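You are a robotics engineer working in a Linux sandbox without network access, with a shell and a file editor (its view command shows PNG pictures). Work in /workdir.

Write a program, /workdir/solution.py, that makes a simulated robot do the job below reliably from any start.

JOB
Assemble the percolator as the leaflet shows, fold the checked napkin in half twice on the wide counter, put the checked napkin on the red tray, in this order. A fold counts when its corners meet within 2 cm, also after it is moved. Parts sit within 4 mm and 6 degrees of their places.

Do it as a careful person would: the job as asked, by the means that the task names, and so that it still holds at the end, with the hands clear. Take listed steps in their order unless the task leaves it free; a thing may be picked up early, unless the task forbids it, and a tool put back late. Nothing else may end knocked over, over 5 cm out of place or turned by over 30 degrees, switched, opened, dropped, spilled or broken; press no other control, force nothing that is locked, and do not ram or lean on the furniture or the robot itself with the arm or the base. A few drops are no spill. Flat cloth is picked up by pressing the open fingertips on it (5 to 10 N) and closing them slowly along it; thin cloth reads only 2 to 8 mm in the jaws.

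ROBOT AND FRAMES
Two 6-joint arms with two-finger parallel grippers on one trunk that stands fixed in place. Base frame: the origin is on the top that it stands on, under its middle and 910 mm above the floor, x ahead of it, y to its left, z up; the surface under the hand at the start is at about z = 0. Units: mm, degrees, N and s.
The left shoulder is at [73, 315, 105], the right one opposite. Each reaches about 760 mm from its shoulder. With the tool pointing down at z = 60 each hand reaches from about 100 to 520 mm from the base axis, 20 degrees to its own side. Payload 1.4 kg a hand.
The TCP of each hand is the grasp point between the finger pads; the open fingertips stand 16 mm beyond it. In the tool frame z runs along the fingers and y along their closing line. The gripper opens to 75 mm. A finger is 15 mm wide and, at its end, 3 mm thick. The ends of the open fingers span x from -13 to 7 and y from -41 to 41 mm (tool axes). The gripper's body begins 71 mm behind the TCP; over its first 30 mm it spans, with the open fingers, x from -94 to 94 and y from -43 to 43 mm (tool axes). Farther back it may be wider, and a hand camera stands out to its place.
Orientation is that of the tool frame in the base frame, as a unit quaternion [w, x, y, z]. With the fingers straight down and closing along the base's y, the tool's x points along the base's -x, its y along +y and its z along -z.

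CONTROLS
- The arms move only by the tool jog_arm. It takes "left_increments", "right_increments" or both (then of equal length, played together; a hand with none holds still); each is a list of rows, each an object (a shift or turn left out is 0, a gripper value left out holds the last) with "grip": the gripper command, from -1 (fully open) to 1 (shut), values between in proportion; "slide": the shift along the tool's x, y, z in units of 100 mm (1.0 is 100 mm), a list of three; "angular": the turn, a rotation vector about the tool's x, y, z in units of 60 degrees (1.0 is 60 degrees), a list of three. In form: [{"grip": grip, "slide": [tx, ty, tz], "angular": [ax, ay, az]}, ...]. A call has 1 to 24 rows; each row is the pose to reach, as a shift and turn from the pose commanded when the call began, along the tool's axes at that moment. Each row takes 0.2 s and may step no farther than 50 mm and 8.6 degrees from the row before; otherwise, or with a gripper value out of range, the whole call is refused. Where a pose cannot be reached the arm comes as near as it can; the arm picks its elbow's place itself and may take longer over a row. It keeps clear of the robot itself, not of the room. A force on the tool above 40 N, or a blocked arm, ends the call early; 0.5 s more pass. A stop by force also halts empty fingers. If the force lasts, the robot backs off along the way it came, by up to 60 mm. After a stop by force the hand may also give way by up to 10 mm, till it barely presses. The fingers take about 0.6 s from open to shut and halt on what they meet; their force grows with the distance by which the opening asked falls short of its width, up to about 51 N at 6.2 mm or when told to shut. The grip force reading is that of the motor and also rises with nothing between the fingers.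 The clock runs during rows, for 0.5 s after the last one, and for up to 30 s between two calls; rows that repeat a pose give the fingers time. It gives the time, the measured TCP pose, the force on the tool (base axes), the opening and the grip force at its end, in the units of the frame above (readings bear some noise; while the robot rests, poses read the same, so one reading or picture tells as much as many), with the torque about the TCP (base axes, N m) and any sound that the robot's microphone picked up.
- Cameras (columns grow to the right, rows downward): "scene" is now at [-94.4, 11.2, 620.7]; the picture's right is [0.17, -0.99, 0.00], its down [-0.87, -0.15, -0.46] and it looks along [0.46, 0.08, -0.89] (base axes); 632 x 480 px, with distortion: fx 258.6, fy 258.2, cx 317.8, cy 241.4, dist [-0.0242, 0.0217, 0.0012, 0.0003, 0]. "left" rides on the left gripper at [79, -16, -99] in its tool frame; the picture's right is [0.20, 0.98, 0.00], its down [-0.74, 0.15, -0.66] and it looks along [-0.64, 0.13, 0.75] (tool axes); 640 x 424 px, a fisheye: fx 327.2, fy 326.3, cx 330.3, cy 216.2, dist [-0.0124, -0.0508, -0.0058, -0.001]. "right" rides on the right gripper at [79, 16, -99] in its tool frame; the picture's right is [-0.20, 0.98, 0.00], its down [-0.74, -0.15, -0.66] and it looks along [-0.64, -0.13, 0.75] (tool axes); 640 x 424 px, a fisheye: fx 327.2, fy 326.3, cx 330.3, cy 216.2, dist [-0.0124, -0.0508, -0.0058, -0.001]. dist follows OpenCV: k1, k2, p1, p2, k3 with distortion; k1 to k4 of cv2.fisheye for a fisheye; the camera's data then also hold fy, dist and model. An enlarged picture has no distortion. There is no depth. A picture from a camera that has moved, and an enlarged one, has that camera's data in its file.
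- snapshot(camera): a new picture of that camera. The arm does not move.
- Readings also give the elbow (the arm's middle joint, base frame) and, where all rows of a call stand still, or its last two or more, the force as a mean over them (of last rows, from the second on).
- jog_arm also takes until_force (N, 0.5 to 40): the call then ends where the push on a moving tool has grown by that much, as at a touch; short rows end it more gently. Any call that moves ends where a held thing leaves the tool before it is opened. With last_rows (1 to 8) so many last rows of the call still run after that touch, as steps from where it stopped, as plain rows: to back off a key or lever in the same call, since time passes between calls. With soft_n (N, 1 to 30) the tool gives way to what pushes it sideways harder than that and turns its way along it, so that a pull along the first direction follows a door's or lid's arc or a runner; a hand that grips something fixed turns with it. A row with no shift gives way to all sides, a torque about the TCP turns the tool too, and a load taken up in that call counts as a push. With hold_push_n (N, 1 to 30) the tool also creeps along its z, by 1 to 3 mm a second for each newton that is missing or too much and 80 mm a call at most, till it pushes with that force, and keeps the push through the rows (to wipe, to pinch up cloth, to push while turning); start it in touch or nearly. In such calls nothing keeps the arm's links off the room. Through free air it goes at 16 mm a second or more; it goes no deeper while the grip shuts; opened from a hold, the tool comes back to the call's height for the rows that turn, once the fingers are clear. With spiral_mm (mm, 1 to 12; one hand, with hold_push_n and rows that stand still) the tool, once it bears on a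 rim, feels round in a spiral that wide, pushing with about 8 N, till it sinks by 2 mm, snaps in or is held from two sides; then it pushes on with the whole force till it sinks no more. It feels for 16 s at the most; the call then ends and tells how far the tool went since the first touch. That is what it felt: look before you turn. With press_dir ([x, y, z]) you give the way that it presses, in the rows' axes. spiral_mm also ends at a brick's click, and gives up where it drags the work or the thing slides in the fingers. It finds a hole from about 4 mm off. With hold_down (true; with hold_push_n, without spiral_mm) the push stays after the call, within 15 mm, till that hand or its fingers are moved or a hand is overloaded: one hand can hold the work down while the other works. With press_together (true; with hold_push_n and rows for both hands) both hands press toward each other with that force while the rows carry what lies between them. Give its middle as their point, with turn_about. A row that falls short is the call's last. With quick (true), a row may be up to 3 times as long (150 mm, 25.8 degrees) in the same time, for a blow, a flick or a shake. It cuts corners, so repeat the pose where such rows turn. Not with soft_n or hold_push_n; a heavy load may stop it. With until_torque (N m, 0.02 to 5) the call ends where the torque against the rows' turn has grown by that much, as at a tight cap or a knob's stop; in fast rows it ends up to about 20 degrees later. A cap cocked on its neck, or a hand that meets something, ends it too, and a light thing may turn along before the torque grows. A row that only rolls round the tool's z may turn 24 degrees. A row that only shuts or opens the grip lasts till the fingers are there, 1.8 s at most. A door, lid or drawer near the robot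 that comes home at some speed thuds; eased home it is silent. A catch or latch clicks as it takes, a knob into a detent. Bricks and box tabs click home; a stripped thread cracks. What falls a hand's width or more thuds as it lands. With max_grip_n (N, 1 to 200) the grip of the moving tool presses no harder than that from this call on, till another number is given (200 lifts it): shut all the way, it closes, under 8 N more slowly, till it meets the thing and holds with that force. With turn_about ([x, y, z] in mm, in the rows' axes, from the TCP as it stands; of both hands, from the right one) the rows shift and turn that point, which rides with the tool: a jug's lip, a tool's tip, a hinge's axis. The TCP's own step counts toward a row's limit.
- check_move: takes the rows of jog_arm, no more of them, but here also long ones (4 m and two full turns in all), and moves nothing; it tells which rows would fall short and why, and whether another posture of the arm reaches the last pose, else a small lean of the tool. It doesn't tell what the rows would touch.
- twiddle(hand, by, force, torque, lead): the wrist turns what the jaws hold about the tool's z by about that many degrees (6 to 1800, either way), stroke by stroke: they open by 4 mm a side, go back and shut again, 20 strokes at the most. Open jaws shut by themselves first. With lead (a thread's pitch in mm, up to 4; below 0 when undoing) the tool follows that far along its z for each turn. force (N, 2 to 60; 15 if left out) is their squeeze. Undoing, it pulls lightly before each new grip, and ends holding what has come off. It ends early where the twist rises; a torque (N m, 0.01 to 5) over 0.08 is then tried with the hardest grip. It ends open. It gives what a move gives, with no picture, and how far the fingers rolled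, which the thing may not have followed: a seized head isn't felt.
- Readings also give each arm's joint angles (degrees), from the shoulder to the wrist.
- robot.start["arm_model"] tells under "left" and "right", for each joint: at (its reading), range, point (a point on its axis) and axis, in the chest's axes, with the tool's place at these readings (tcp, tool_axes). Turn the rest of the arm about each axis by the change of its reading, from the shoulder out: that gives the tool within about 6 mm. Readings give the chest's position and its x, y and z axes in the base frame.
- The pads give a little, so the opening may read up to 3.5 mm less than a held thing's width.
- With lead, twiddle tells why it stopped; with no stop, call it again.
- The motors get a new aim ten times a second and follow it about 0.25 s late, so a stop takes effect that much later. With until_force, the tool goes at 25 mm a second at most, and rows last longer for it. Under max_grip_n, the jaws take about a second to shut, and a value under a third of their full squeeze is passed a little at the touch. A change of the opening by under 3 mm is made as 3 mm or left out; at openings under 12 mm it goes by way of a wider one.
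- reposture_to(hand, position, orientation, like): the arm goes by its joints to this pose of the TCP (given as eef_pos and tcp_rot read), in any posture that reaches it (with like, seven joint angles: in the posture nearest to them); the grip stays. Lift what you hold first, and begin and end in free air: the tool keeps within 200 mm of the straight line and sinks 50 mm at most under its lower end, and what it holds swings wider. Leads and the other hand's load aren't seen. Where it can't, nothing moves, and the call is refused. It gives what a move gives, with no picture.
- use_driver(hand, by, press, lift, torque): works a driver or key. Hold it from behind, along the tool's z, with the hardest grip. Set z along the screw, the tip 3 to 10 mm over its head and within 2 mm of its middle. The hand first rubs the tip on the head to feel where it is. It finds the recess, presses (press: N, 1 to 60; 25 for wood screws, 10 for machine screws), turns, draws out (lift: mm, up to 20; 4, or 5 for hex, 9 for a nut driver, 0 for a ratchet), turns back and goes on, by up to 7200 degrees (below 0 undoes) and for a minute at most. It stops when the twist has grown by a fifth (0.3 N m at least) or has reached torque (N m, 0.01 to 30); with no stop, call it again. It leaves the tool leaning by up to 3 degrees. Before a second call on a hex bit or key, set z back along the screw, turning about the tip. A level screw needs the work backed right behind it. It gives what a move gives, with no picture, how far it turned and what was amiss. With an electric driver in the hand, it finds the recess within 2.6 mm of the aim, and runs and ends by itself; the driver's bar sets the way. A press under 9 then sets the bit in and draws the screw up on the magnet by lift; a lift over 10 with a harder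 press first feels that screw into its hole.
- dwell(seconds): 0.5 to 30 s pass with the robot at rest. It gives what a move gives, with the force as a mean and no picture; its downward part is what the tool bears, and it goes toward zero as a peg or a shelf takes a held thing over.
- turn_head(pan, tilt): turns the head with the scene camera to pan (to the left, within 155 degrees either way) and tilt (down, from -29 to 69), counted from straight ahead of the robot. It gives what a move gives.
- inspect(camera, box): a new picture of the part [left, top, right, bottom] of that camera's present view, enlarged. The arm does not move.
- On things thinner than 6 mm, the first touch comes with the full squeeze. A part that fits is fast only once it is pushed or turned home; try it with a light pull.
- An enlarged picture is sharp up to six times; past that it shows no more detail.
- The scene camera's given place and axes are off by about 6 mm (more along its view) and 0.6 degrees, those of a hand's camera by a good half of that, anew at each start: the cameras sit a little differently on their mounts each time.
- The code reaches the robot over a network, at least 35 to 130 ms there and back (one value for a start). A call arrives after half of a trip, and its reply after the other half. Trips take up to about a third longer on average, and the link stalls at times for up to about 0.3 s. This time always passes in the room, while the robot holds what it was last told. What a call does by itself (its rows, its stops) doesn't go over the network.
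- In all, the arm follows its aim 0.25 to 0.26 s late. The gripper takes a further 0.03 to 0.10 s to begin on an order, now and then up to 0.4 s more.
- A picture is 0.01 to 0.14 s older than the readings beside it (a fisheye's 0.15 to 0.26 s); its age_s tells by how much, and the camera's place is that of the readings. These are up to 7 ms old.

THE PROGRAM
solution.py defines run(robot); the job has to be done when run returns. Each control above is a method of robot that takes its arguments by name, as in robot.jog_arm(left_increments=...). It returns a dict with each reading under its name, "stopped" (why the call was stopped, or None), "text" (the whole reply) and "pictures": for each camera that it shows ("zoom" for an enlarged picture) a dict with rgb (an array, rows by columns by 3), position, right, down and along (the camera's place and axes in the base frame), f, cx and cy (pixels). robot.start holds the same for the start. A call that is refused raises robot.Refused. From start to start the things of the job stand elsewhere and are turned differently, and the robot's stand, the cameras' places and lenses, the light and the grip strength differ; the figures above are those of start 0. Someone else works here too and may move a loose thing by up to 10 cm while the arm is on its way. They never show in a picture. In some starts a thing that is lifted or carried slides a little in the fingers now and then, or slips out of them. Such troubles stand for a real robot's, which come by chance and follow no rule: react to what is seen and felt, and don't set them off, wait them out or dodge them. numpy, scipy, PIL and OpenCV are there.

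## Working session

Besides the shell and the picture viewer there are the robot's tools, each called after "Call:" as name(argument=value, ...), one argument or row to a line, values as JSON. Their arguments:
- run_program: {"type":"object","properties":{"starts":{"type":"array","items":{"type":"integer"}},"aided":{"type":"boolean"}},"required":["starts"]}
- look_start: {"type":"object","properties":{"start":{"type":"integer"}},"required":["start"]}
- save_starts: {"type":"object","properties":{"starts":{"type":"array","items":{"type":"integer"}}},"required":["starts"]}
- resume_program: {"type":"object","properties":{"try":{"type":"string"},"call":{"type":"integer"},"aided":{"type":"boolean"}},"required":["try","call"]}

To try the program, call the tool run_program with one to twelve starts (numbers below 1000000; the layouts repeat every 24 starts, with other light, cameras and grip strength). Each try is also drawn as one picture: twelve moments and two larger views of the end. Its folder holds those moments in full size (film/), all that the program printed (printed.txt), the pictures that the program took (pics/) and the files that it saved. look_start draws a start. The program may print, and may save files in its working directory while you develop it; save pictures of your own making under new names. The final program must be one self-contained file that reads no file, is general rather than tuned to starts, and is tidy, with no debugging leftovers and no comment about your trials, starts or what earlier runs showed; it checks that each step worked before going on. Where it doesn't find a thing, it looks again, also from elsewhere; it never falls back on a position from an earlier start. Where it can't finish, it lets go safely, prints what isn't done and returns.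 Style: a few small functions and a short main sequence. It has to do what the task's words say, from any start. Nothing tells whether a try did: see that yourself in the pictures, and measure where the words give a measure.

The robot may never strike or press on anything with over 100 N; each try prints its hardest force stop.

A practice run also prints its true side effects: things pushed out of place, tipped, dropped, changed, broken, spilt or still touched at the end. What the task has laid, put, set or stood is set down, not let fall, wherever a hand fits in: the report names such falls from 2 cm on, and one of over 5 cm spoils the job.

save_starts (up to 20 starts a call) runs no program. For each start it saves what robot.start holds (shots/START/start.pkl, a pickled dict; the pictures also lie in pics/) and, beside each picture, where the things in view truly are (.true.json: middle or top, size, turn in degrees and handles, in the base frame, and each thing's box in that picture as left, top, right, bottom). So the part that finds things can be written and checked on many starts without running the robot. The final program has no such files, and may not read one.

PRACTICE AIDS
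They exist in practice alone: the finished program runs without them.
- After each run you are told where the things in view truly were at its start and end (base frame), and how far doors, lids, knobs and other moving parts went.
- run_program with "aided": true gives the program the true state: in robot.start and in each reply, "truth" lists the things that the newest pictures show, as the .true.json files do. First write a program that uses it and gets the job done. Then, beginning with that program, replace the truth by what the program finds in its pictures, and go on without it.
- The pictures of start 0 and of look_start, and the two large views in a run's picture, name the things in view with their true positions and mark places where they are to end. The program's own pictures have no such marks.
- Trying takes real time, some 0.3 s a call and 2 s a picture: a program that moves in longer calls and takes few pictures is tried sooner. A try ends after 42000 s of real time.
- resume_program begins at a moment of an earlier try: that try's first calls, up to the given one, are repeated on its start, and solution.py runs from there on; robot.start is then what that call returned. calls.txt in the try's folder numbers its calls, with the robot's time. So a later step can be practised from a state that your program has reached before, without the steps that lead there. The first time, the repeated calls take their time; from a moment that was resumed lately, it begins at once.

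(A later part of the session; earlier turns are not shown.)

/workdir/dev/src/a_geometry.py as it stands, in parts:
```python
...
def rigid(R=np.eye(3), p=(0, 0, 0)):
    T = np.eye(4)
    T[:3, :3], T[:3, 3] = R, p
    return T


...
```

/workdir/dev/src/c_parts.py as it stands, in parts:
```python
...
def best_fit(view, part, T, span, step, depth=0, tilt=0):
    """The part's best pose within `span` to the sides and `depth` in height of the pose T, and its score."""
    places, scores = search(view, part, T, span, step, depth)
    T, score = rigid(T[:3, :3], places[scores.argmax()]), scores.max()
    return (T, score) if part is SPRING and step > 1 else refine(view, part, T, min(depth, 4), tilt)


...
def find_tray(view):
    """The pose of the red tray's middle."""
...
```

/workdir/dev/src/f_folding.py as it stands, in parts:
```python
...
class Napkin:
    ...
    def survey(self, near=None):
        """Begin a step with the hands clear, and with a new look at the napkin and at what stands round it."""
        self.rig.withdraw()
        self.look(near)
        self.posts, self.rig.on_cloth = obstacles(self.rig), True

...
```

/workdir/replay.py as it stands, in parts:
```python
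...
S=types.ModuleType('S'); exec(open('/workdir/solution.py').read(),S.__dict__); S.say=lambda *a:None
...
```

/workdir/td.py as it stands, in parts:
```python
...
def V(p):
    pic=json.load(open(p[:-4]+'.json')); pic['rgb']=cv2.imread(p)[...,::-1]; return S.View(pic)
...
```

```bash
cd /workdir; cat dev/src/c_parts.py | grep -v '# dbg'; ls runs/205_start315/pics | grep png | tr '\n' ' '; cat montage.py | head -20
```

```text
# ---------------------------------------------------------------- finding the parts

# rings: circular edges as (radius, height, weight, only the near half shows); body: height of the wide part;
# grip: height at which it is held; entry, seat: height of its foot where it first meets the pot or stem, and at the end
Part = namedtuple('Part', 'name rings radius height body grip opening entry seat', defaults=[0] * 7)
POT = Part('pot', ((42, 114.4, .7, 0), (42, 113.2, .7, 1), (39.85, 115, 1, 0), (38.8, 115, .6, 0)), 42, 115)
STEM_TIP = Part('tip', ((2.9, 108, 1, 0),))
STEM = Part('pump stem', ((36.5, 2.5, 1, 0), (37, 1.9, .7, 0)), 37, 104, 3, 82, 60, 115, 4)
SPRING = Part('spring', ((7.2, 15.7, 1, 0), (6.3, 15.7, 1, 0), (7.2, .3, 1, 1)), 7.5, 16, 16, 3, 45, 108, 61)
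STRAINER = Part('strainer', ((28.5, 35.3, .8, 0), (25.5, 35.8, 1, 0), (28.3, .7, .6, 1), (7.7, 33.8, .3, 0),
                             (4.5, 33.8, .3, 0)), 29, 36, 36, 25, 26, 108, 64)
DISC = Part('spreader disc', ((29.3, 2, 1, 0), (30, 1.4, .7, 0), (8.4, 12, .2, 0), (5.2, 12, .2, 0)),
            30, 12, 3, 5, 45, 108, 100)
LID = Part('lid', ((43, 7.8, 1, 0), (43, 6, .7, 1), (7, 39, .3, 0)), 43, 39, 8, 22, 55, 115, 109)
PARTS = (STEM, SPRING, STRAINER, DISC, LID)
TRAY_HALF, TRAY_FLOOR = 130, 4
FOUND = 0.4  # the least score of a part that is really there


def envelope(part, p, margin, top=None):
    """Points round a part that stands at p."""
    heights = [part.height] if part is POT else [0, min(part.height, 40) if top is None else top]
    return np.vstack([circle(p + UP * z, part.radius + margin) for z in heights])


def edge_maps(view, p, step):
    """Per pixel: the edge's doubled direction with saturated and with graded strength, and whether it is seen."""
    s = max(0.8, 0.45 * step * view.f[0] / norm(p - view.eye))
    gy, gx = np.gradient(cv2.GaussianBlur(np.sqrt(view.rgb), (0, 0), s) * np.float32(s), axis=(0, 1))
    a, b, m = np.sum(gx * gx - gy * gy, -1), np.sum(2 * gx * gy, -1), np.sum(gx * gx + gy * gy, -1) + 0.08
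    seen = cv2.dilate(view.hidden, np.ones((3, 3)), iterations=int(2 * s)) == 0
    return [(np.dstack([a / n, b / n, 1 + 0 * m]) * seen[..., None]).astype(np.float32) for n in (m, m ** 0.75)]


def ring_scores(view, maps, part, T, moves, n):
    """How well the part's rings lie on edges, for each move (shift, turn about its first ring) from the pose T."""
    out = circle([0, 0, 0], 1, n) @ T[:3, :3].T
    near = out @ unit((view.eye - T[:3, 3]) * FLAT) > 0.35
    rings = np.vstack([np.c_[r * out + (z - part.rings[0][1]) * T[:3, 2], np.cross(T[:3, 2], out), [w] * n][near | (not half)]
                       for r, z, w, half in part.rings])
    scores, weights = [], rings[:, 6]
    for batch in np.array_split(moves[:, None], len(moves) // 2000 + 1):
        points = apply(T, UP * part.rings[0][1]) + rings[:, :3] + batch[..., :3] + np.cross(batch[..., 3:], rings[:, :3])
        uv = view.pixels(points)
        dx, dy = np.moveaxis(view.pixels(points + rings[:, 3:6] / 2) - uv, -1, 0)
        a, b, seen = np.moveaxis(np.nan_to_num(sample(maps, uv)), -1, 0)
        along = (a * (dy * dy - dx * dx) - 2 * b * dx * dy) / (dx * dx + dy * dy + 1e-12)
        scores.append(along @ weights / (seen @ weights + 0.12 * weights.sum()))
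    return np.concatenate(scores)


def spring_scores(view, p, span, step):
    """Places round p, and how much each looks like a small, finely striped cylinder."""
    res = step / 3
    grid = plane(p - span - 25, p + span + 25, p[2] + 8, res)
    image = cv2.GaussianBlur(np.sqrt(view.top_down(grid)), (0, 0), 0.7)
    busy = np.sum(np.nan_to_num(np.gradient(image, axis=(0, 1))) ** 2, axis=(0, -1))
    ray, n = p + UP * 8 - view.eye, int(26 / res)
    slant, xy = ray[:2] / ray[2] * 7, np.dstack(np.mgrid[-n:n + 1, -n:n + 1]) * res
    distance = norm(xy - np.clip(xy @ slant / (slant @ slant), -1, 1)[..., None] * slant)
    inside, around = distance < 7.7, (distance >= 7.7) & (distance < 13)
    scores = 1.6 * cv2.filter2D(np.sqrt(busy / (busy + 0.5)), -1, inside / inside.sum() - around / around.sum())
    within = np.abs(grid - p)[..., :2].max(-1) <= span
    return grid[within] - UP * 8, scores[within]


def search(view, part, T, span, step, depth=0):
    """Places round the pose T, with the part's score at each."""
    if part is SPRING and step > 1:
        return spring_scores(view, T[:3, 3], span, step)
    steps = np.arange(-(span // step), span // step + 1) * step
    moves = lattice(steps, steps, np.arange(-(depth // 2), depth // 2 + 1) * 2, [0], [0], [0])
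    maps = edge_maps(view, apply(T, UP * part.rings[0][1]), step)[0]
    return T[:3, 3] + moves[:, :3], ring_scores(view, maps, part, T, moves, 32)


def refine(view, part, T, depth=0, tilt=0):
    """The pose near T at which the part fits best, and its score; depth and tilt say how far these may be off."""
    pivot = apply(T, UP * part.rings[0][1])
    ray = np.r_[(pivot - view.eye) / abs(pivot - view.eye)[2], 0, 0, 0]
    free = np.array([*np.eye(6)[:2], 1.5 * ray, *0.02 * np.eye(6)[3:5]])[:5 if tilt else 3 if depth else 2]
    steps, spread = lattice(*[(0, -1, 1)] * len(free)) @ free, np.array([1e3, 1e3, depth or 1, tilt or 1, tilt or 1, 1])
    move = np.zeros(6)
    for step in (1, 0.5, 0.25):
        saturated, graded = edge_maps(view, pivot, step)
        for size in [step] * 5 + [step / 2] * 2:
            moves = move + steps * size
            scores = ring_scores(view, graded, part, T, moves, 72)
            move = moves[np.argmax(scores * (1 - 0.02 * np.sum((moves / spread) ** 2, 1)))]
    R = rotvec(move[3:])
    return (rigid(R @ T[:3, :3], pivot + move[:3] + R @ (T[:3, 3] - pivot)),
            ring_scores(view, saturated, part, T, move[None], 72)[0])


def best_fit(view, part, T, span, step, depth=0, tilt=0):
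    """The part's best pose within `span` to the sides and `depth` in height of the pose T, and its score."""
    places, scores = search(view, part, T, span, step, depth)
    T, score = rigid(T[:3, :3], places[scores.argmax()]), scores.max()
    return (T, score) if part is SPRING and step > 1 else refine(view, part, T, min(depth, 4), tilt)


def locate(view, part, p, span, step, depth=0):
    """The place of a part that stands near p, or None if it isn't there."""
    T, score = best_fit(view, part, rigid(p=p), span, step, depth)
    return T[:3, 3] if score > FOUND else None


def find_pot(rig, top=POT):
    """The pot's place, and the scene camera's picture of it: a round rim or lid over a blue body."""
    view = rig.scene((170, 600), (-100, 330), (0, 115))
    places, scores = search(view, top, rigid(p=(385, 115, top.seat)), 200, 2.5)
    body = places[:, None] * FLAT + UP[None] * [[20], [50], [80]]
    red, green, blue = np.moveaxis(sample(blur(view.rgb, 3), view.pixels(body)), -1, 0)
    scores += 0.3 * np.mean((blue > 1.1 * red) & (blue > green), 1)
    pot = locate(view, top, places[scores.argmax()], 5, 1.5)
    if pot is None:
        raise Trouble('the pot is not in sight')
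    return pot * FLAT, view


def find_tray(view):
    """The pose of the red tray's middle."""
    grid = plane((50, 0), (700, 680), 8, 4)
    red, green, _ = np.moveaxis(view.top_down(grid) + 4, -1, 0)
    redness, best = np.nan_to_num(np.clip(3 * (red - green) / (red + green), -1, 1)), []
    for yaw in range(0, 90, 3):
        reach = np.abs(plane((-212, -212), (213, 213), 0, 4) @ about_z(yaw)).max(-1) - TRAY_HALF
        inside, outside = (reach < 0) & (reach > -30), (reach > 0) & (reach < 20)
        scores = cv2.filter2D(redness, -1, inside / inside.sum() - outside / outside.sum(), borderType=cv2.BORDER_CONSTANT)
        best.append((scores.max(), yaw, scores.argmax()))
    score, yaw, index = max(best)
    if score < 0.7:
        raise Trouble('the red tray is not in sight')
    return rigid(about_z(yaw), at_height(grid.reshape(-1, 3)[index], TRAY_FLOOR))


def off_tray(tray, points):
    """How far the points lie outside the tray; below 0 inside it."""
    return np.abs(apply(inv(tray), points)[..., :2]).max(-1) - TRAY_HALF


def survey(view, tray, parts, ruled_out):
    """Where the parts stand: the clearest one is settled first, and hides its place from the others."""
    maps, found, taken = {part: search(view, part, tray, 230, 2.5) for part in parts}, {}, []
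    for part, (places, scores) in maps.items():
        scores -= 0.15 * (off_tray(tray, places) > -12) + 0.4 * (part is SPRING)
        for place in ruled_out:
            scores[norm(places - place) < 10] = -1
    while maps:
        part = max(maps, key=lambda k: maps[k][1].max())
        places, scores = maps.pop(part)
        place = found[part] = places[scores.argmax()]
        if off_tray(tray, place) > 0:
            place[2] = 0
        top = place + (place - view.eye) * FLAT * part.body / view.eye[2]
        for other, (places, scores) in maps.items():
            scores[np.minimum(norm(places - place), norm(places - top)) < part.radius + min(other.radius / 2, 12)] = -1
    return found


000_left.png 000_right.png 000_scene.png 005_zoom.png 008_left.png 009_left.png 012_left.png 017_zoom.png 018_zoom.png 022_zoom.png 024_zoom.png 026_zoom.png 031_zoom.png 034_zoom.png 036_zoom.png 038_zoom.png 040_zoom.png 049_zoom.png 054_zoom.png 058_zoom.png 060_zoom.png 063_zoom.png 074_zoom.png 078_zoom.png 080_zoom.png 083_zoom.png 088_zoom.png 092_zoom.png 094_zoom.png 097_zoom.png 102_zoom.png 106_zoom.png 108_zoom.png 111_zoom.png 116_zoom.png 120_zoom.png 122_zoom.png 125_zoom.png 130_zoom.png 134_zoom.png 136_zoom.png 139_zoom.png import sys, cv2, numpy as np
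def montage(files, out, cols=3, scale=1.0, label=True):
    ims=[cv2.imread(f) if isinstance(f,str) else f for f in files]
    h=max(i.shape[0] for i in ims); w=max(i.shape[1] for i in ims)
    tiles=[]
    for f,i in zip(files,ims):
        t=np.zeros((h,w,3),np.uint8); t[:i.shape[0],:i.shape[1]]=i
        if label and isinstance(f,str): cv2.putText(t,'/'.join(f.split('/')[-3:])[-40:],(4,16),0,0.5,(0,255,255),1)
        tiles.append(t)
    while len(tiles)%cols: tiles.append(np.zeros((h,w,3),np.uint8))
    M=np.vstack([np.hstack(tiles[r:r+cols]) for r in range(0,len(tiles),cols)])
    if scale!=1: M=cv2.resize(M,None,fx=scale,fy=scale,interpolation=cv2.INTER_AREA if scale<1 else cv2.INTER_CUBIC)
    cv2.imwrite(out,M)
if __name__=='__main__':
    montage(sys.argv[4:],sys.argv[1],int(sys.argv[2]),float(sys.argv[3]))
```

```bash
cd /workdir; P=runs/205_start315/pics; python3 montage.py pics/m.png 4 0.55 $P/049_zoom.png $P/054_zoom.png $P/058_zoom.png $P/060_zoom.png $P/063_zoom.png $P/074_zoom.png $P/078_zoom.png $P/080_zoom.png $P/083_zoom.png $P/092_zoom.png $P/094_zoom.png $P/097_zoom.png; cat runs/205_start315/printed.txt; cat runs/205_start316/printed.txt; ls runs/205_start316/pics | grep png | tr '\n' ' '; cat td.py
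```

```text
Trying again: stopped in row 8 (left hand): the held thing left the tool; the commanded pose is now the measured one
Trying again: the spring is not where it was seen
Trying again: the spring is not where it was seen
Trying again: the spring is not where it was seen
Trying again: the spring is not where it was seen
Stopping, as the spring is not where it was seen. Not done: assemble the percolator, fold the napkin, fold it again, put it on the tray.
Trying again: the lid is not where it was seen
Trying again: the lid is not where it was seen
Trying again: the lid is not where it was seen
Trying again: the lid is not where it was seen
Trying again: the lid is not where it was seen
000_left.png 000_right.png 000_scene.png 005_zoom.png 008_left.png 009_left.png 012_left.png 017_zoom.png 018_zoom.png 022_zoom.png 024_zoom.png 026_zoom.png 031_zoom.png 033_zoom.png 036_zoom.png 038_zoom.png 040_zoom.png 049_zoom.png 054_zoom.png 057_zoom.png 060_zoom.png 063_zoom.png 072_zoom.png 074_zoom.png 076_zoom.png 078_zoom.png 080_zoom.png 085_zoom.png 087_zoom.png 089_zoom.png 091_zoom.png 096_zoom.png 098_zoom.png 102_zoom.png 108_zoom.png 113_zoom.png 116_zoom.png 119_zoom.png 121_zoom.png 129_zoom.png 131_zoom.png 134_zoom.png 136_zoom.png 144_zoom.png 149_zoom.png 152_zoom.png 154_zoom.png 157_zoom.png 161_zoom.png 164_zoom.png 166_zoom.png 168_zoom.png 170_zoom.png 177_zoom.png 181_zoom.png 185_zoom.png 187_zoom.png 189_zoom.png 193_zoom.png 197_zoom.png 199_zoom.png 201_zoom.png 205_zoom.png 209_zoom.png 213_zoom.png 217_zoom.png 221_zoom.png 224_zoom.png 226_zoom.png 229_zoom.png 233_zoom.png 236_zoom.png 238_zoom.png 240_zoom.png 245_zoom.png 249_zoom.png 251_zoom.png 254_zoom.png 256_zoom.png 258_zoom.png 270_zoom.png 271_zoom.png 272_zoom.png 276_right.png 277_left.png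 278_right.png 280_left.png 281_right.png 320_zoom.png 321_zoom.png 322_zoom.png 323_zoom.png 326_right.png 369_zoom.png 372_right.png 374_right.png 378_right.png 392_right.png 396_left.png 398_left.png 402_left.png 417_left.png 420_left.png 425_left.png 439_left.png 450_zoom.png 453_zoom.png 459_zoom.png 477_zoom.png 481_zoom.png 482_zoom.png 483_zoom.png 484_zoom.png 485_zoom.png 486_zoom.png 489_right.png 519_zoom.png 522_left.png 567_zoom.png 570_left.png 585_zoom.png """td.py cols dirs: top-down views in the packet's frame (origin = N after the fold). cols T U X Z 1..9 Y"""
import sys,glob,json,os,re,cv2,numpy as np
from replay import S
def V(p):
    pic=json.load(open(p[:-4]+'.json')); pic['rgb']=cv2.imread(p)[...,::-1]; return S.View(pic)
def index(d):
    fs=sorted(glob.glob(d+'/pics/*.png')); s=''.join(os.path.basename(f).split('_')[1][0] for f in fs)
    m=list(re.finditer(r'z(r{4,})(l{4,})(z{10,})',s))[-1]; e=m.end()-1
    ix={'F':m.start(),'H':m.end(1)-1,'K':m.end(2)-1,'T':m.end(2),'U':e-8,'X':e-7,'O':e-6,'Z':e-2,'Y':len(fs)-1}
    for i,k in enumerate([k for k in range(e+1,len(s)) if s[k]=='z']): ix[str(i+1)]=k
    return {k:fs[i] for k,i in ix.items()}
def frame(ix):
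    seen=S.layers(V(ix['O']),S.COUNTER); C=S.corners_of(seen,S.silhouette(seen)); return C,S.heading(C[3]-C[0]+C[2]-C[1])
def show(v,p,h,res=.7,z=3):
    g=S.plane((-45,-45),(215,215),0,res)[::-1,::-1]@S.about_z(h).T+p+S.UP*z; im=np.nan_to_num(v.top_down(g)).astype(np.float32)
    im=(im+.8*(im-cv2.GaussianBlur(im,(0,0),3))); im=(im*230/np.percentile(im,99)).clip(0,255).astype(np.uint8)[...,::-1].copy(); c=int(215/res)
    cv2.circle(im,(c,c),int(20/res),(255,0,0),1); return im
if __name__=='__main__':
    rows=[]
    for d in sys.argv[2:]:
        ix=index(d); C,h=frame(ix); r=np.hstack([show(V(ix[c]),C[1],h,.82) for c in sys.argv[1]]); cv2.putText(r,d[14:],(2,18),0,.6,(0,255,255),2); rows.append(r)
    n=max(1,1950//rows[0].shape[1]); rows+=[rows[0]*0]*(-len(rows)%n)
    cv2.imwrite('pics/m.png',np.vstack([np.hstack(rows[i:i+n]) for i in range(0,len(rows),n)]))
```

View /workdir/pics/m.png

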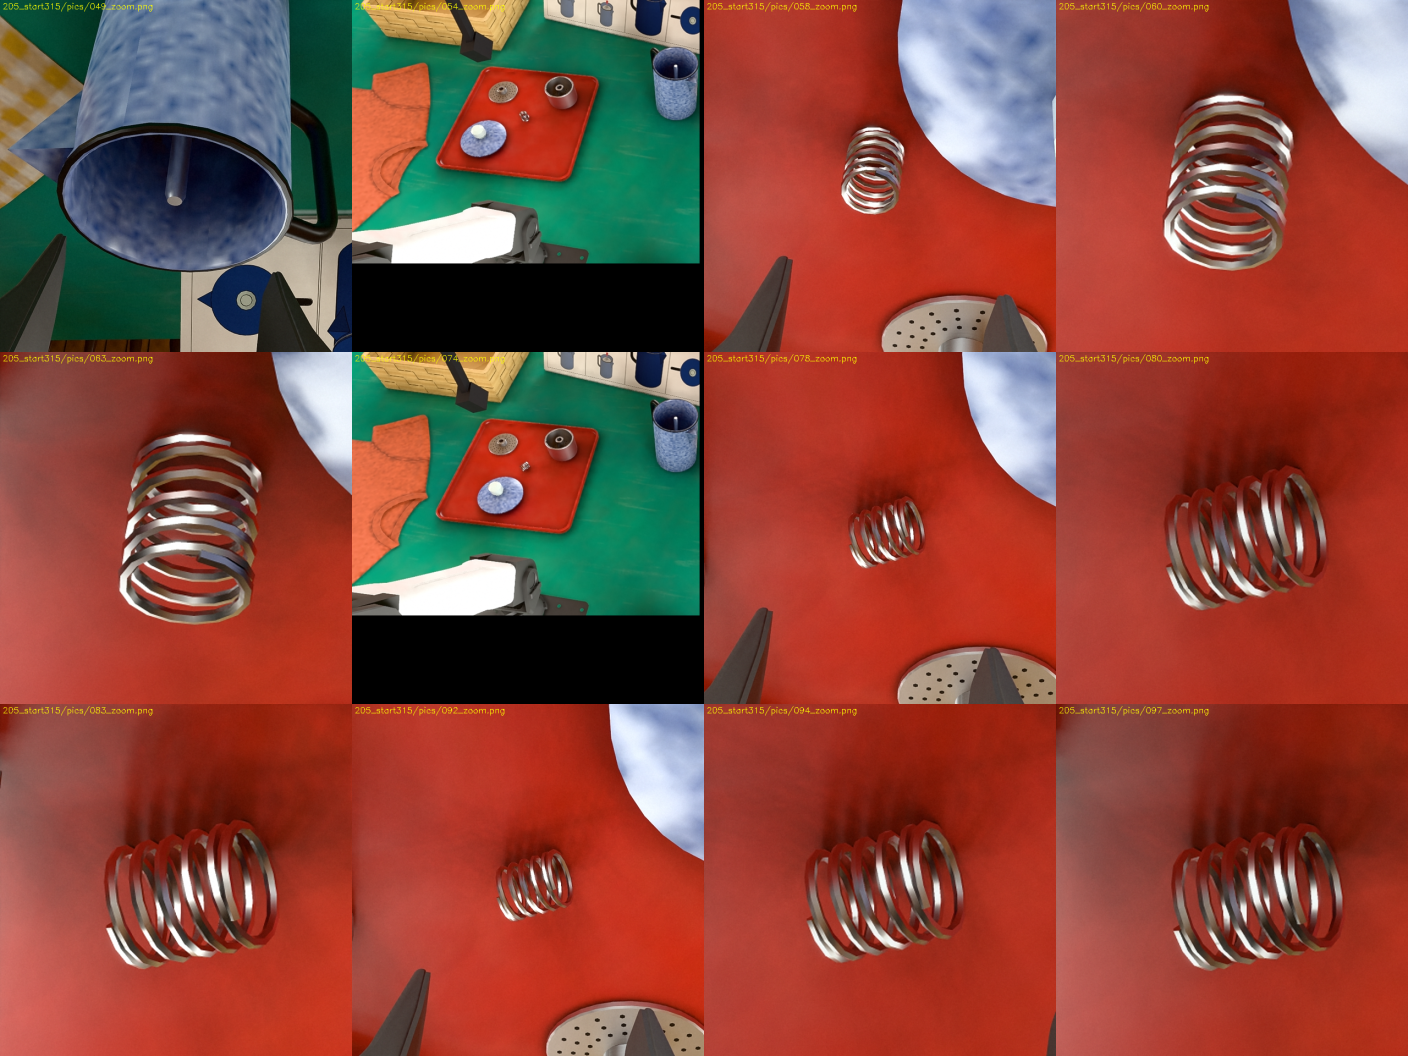

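```bash
cd /workdir; P=runs/205_start316/pics; python3 montage.py pics/m.png 5 0.45 $P/181_zoom.png $P/185_zoom.png $P/187_zoom.png $P/189_zoom.png $P/193_zoom.png $P/201_zoom.png $P/205_zoom.png $P/209_zoom.png $P/217_zoom.png $P/224_zoom.png $P/226_zoom.png $P/229_zoom.png $P/236_zoom.png $P/238_zoom.png $P/240_zoom.png
```

```text
(no output)
```

View /workdir/pics/m.png

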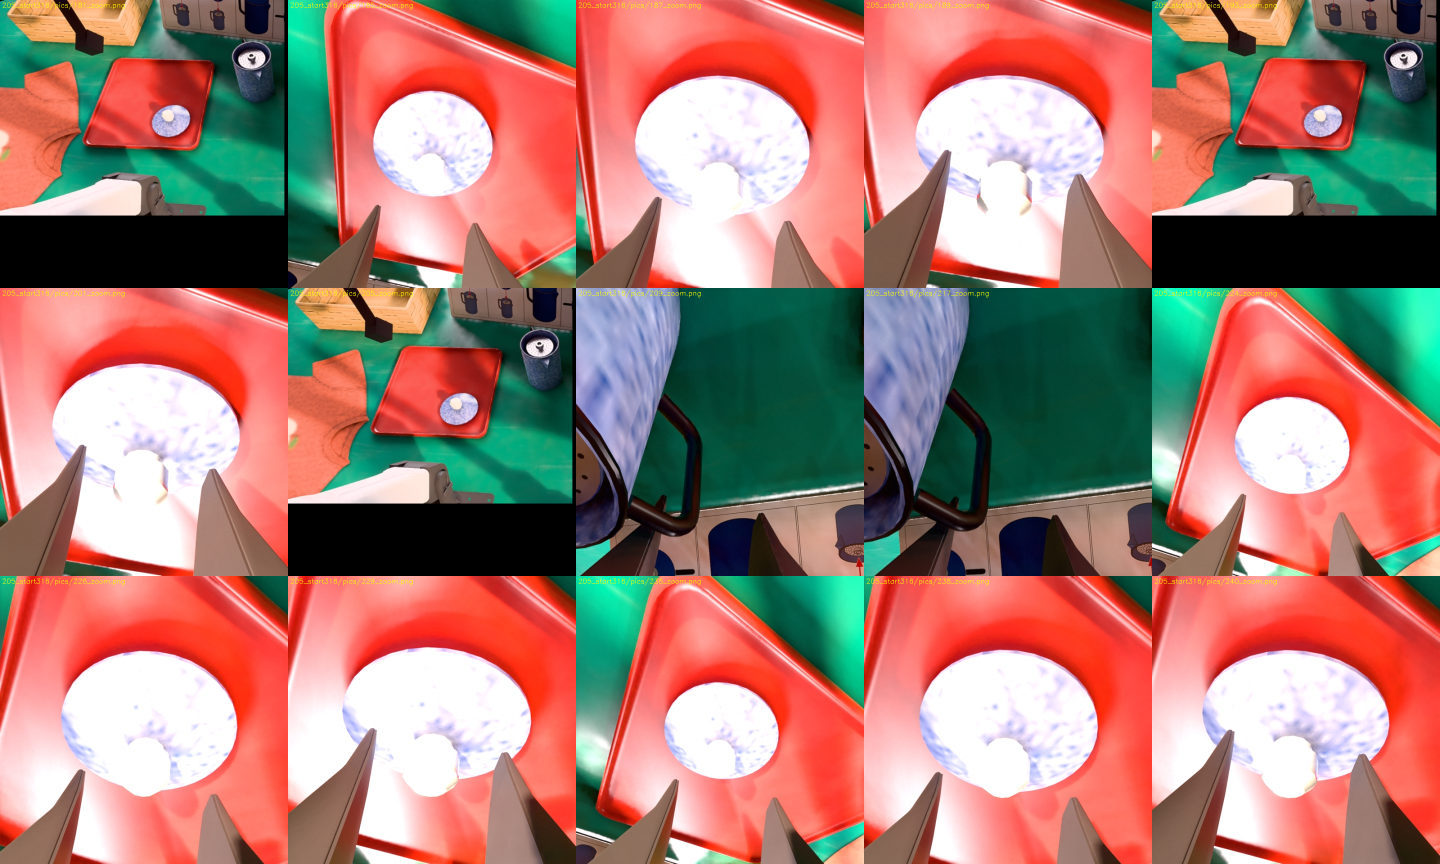

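```bash
cd /workdir; grep -v '# dbg' dev/src/b_robot.py | sed -n 1,400p | grep -n "def look" -A32 | head -70; cat > /tmp/l.py <<'E'
from td import *
P='runs/205_start316/pics/'
v=V(P+'181_zoom.png'); p=S.survey(v,S.find_tray(v),[S.LID],[])[S.LID]; print(p)
for n in (185,187,189,197,199,201,224,226,229,236,238,240):
    v=V(P+f'{n}_zoom.png'); T,s=S.best_fit(v,S.LID,S.rigid(p=p),30,1.5,20); print(n,T[:3,3].round(1),round(s,2))
E
PYTHONPATH=. python3 /tmp/l.py
```

```text
130:    def look(self, points=None):
131-        """A picture of the hand's camera, enlarged on the points if there are any."""
132-        robot = self.rig.robot
133-        self.lens.pose = self.pose @ shift(self.camera, self.mount)
134-        if points is None:
135-            view = View(robot.snapshot(camera=self.side)['pictures'][self.side])
136-        else:
137-            view = View(robot.inspect(camera=self.side, box=self.lens.box(points))['pictures']['zoom'])
138-        view.pose = self.pose @ shift(inv(self.read) @ view.pose, self.mount)
139-        for sign in (-1, 1):
140-            view.hide(apply(self.pose, (FINGER + [0, self.width / 2, 0]) * [1, sign, 1]))
141-        return view
142-
143-    def find_mount(self):
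144-        """Work out where the camera sits from where it shows the fully open fingers."""
145-        view, mirror = self.look(), np.array([1, self.sign, 1])
146-        grid = np.roll(plane((-75, -45), (75, 40), 0, 0.25), 1, -1) * mirror
147-        image = np.sqrt(np.nan_to_num(sample(view.rgb, view.pixels(apply(self.pose, grid)))))
148-        gy, gz = np.gradient(cv2.GaussianBlur(image, (0, 0), 1.5), axis=(0, 1))
149-        eye, rows, values = apply(inv(self.pose), view.eye), [], []
150-        for outline in FINGER_OUTLINES:
151-            score = 0
152-            for a, b in zip(outline, outline[1:]):
153-                t = unit(b - a)
154-                edge = np.sqrt(norm(gy * t[1] - gz * t[0])) - 0.5 * np.sqrt(norm(gy * t[0] + gz * t[1]))
155-                for i, j in np.round((np.linspace(a, b, 10)[1:-1] + [75, 45]) * 4).astype(int):
156-                    score = score + edge[i - 48:i + 49, j - 48:j + 49]
157-            seen = np.array(np.unravel_index(cv2.GaussianBlur(score, (0, 0), 1).argmax(), score.shape)) / 4 - 12
158-            ray = unit(np.r_[0, outline[4] + seen] * mirror - eye)
159-            rows.append(np.eye(3) - np.outer(ray, ray))
160-            values.append(rows[-1] @ (np.r_[0, outline[4]] * mirror - eye))
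161-        A, b = np.vstack(rows), np.concatenate(values)
162-        move = np.linalg.solve(A.T @ A + 0.0025 * np.eye(3), A.T @ b)Traceback (most recent call last):
  File "/tmp/l.py", line 1, in <module>
    from td import *
  File "/workdir/td.py", line 2, in <module>
    import sys,glob,json,os,re,cv2,numpy as np
ModuleNotFoundError: No module named 'cv2'
```

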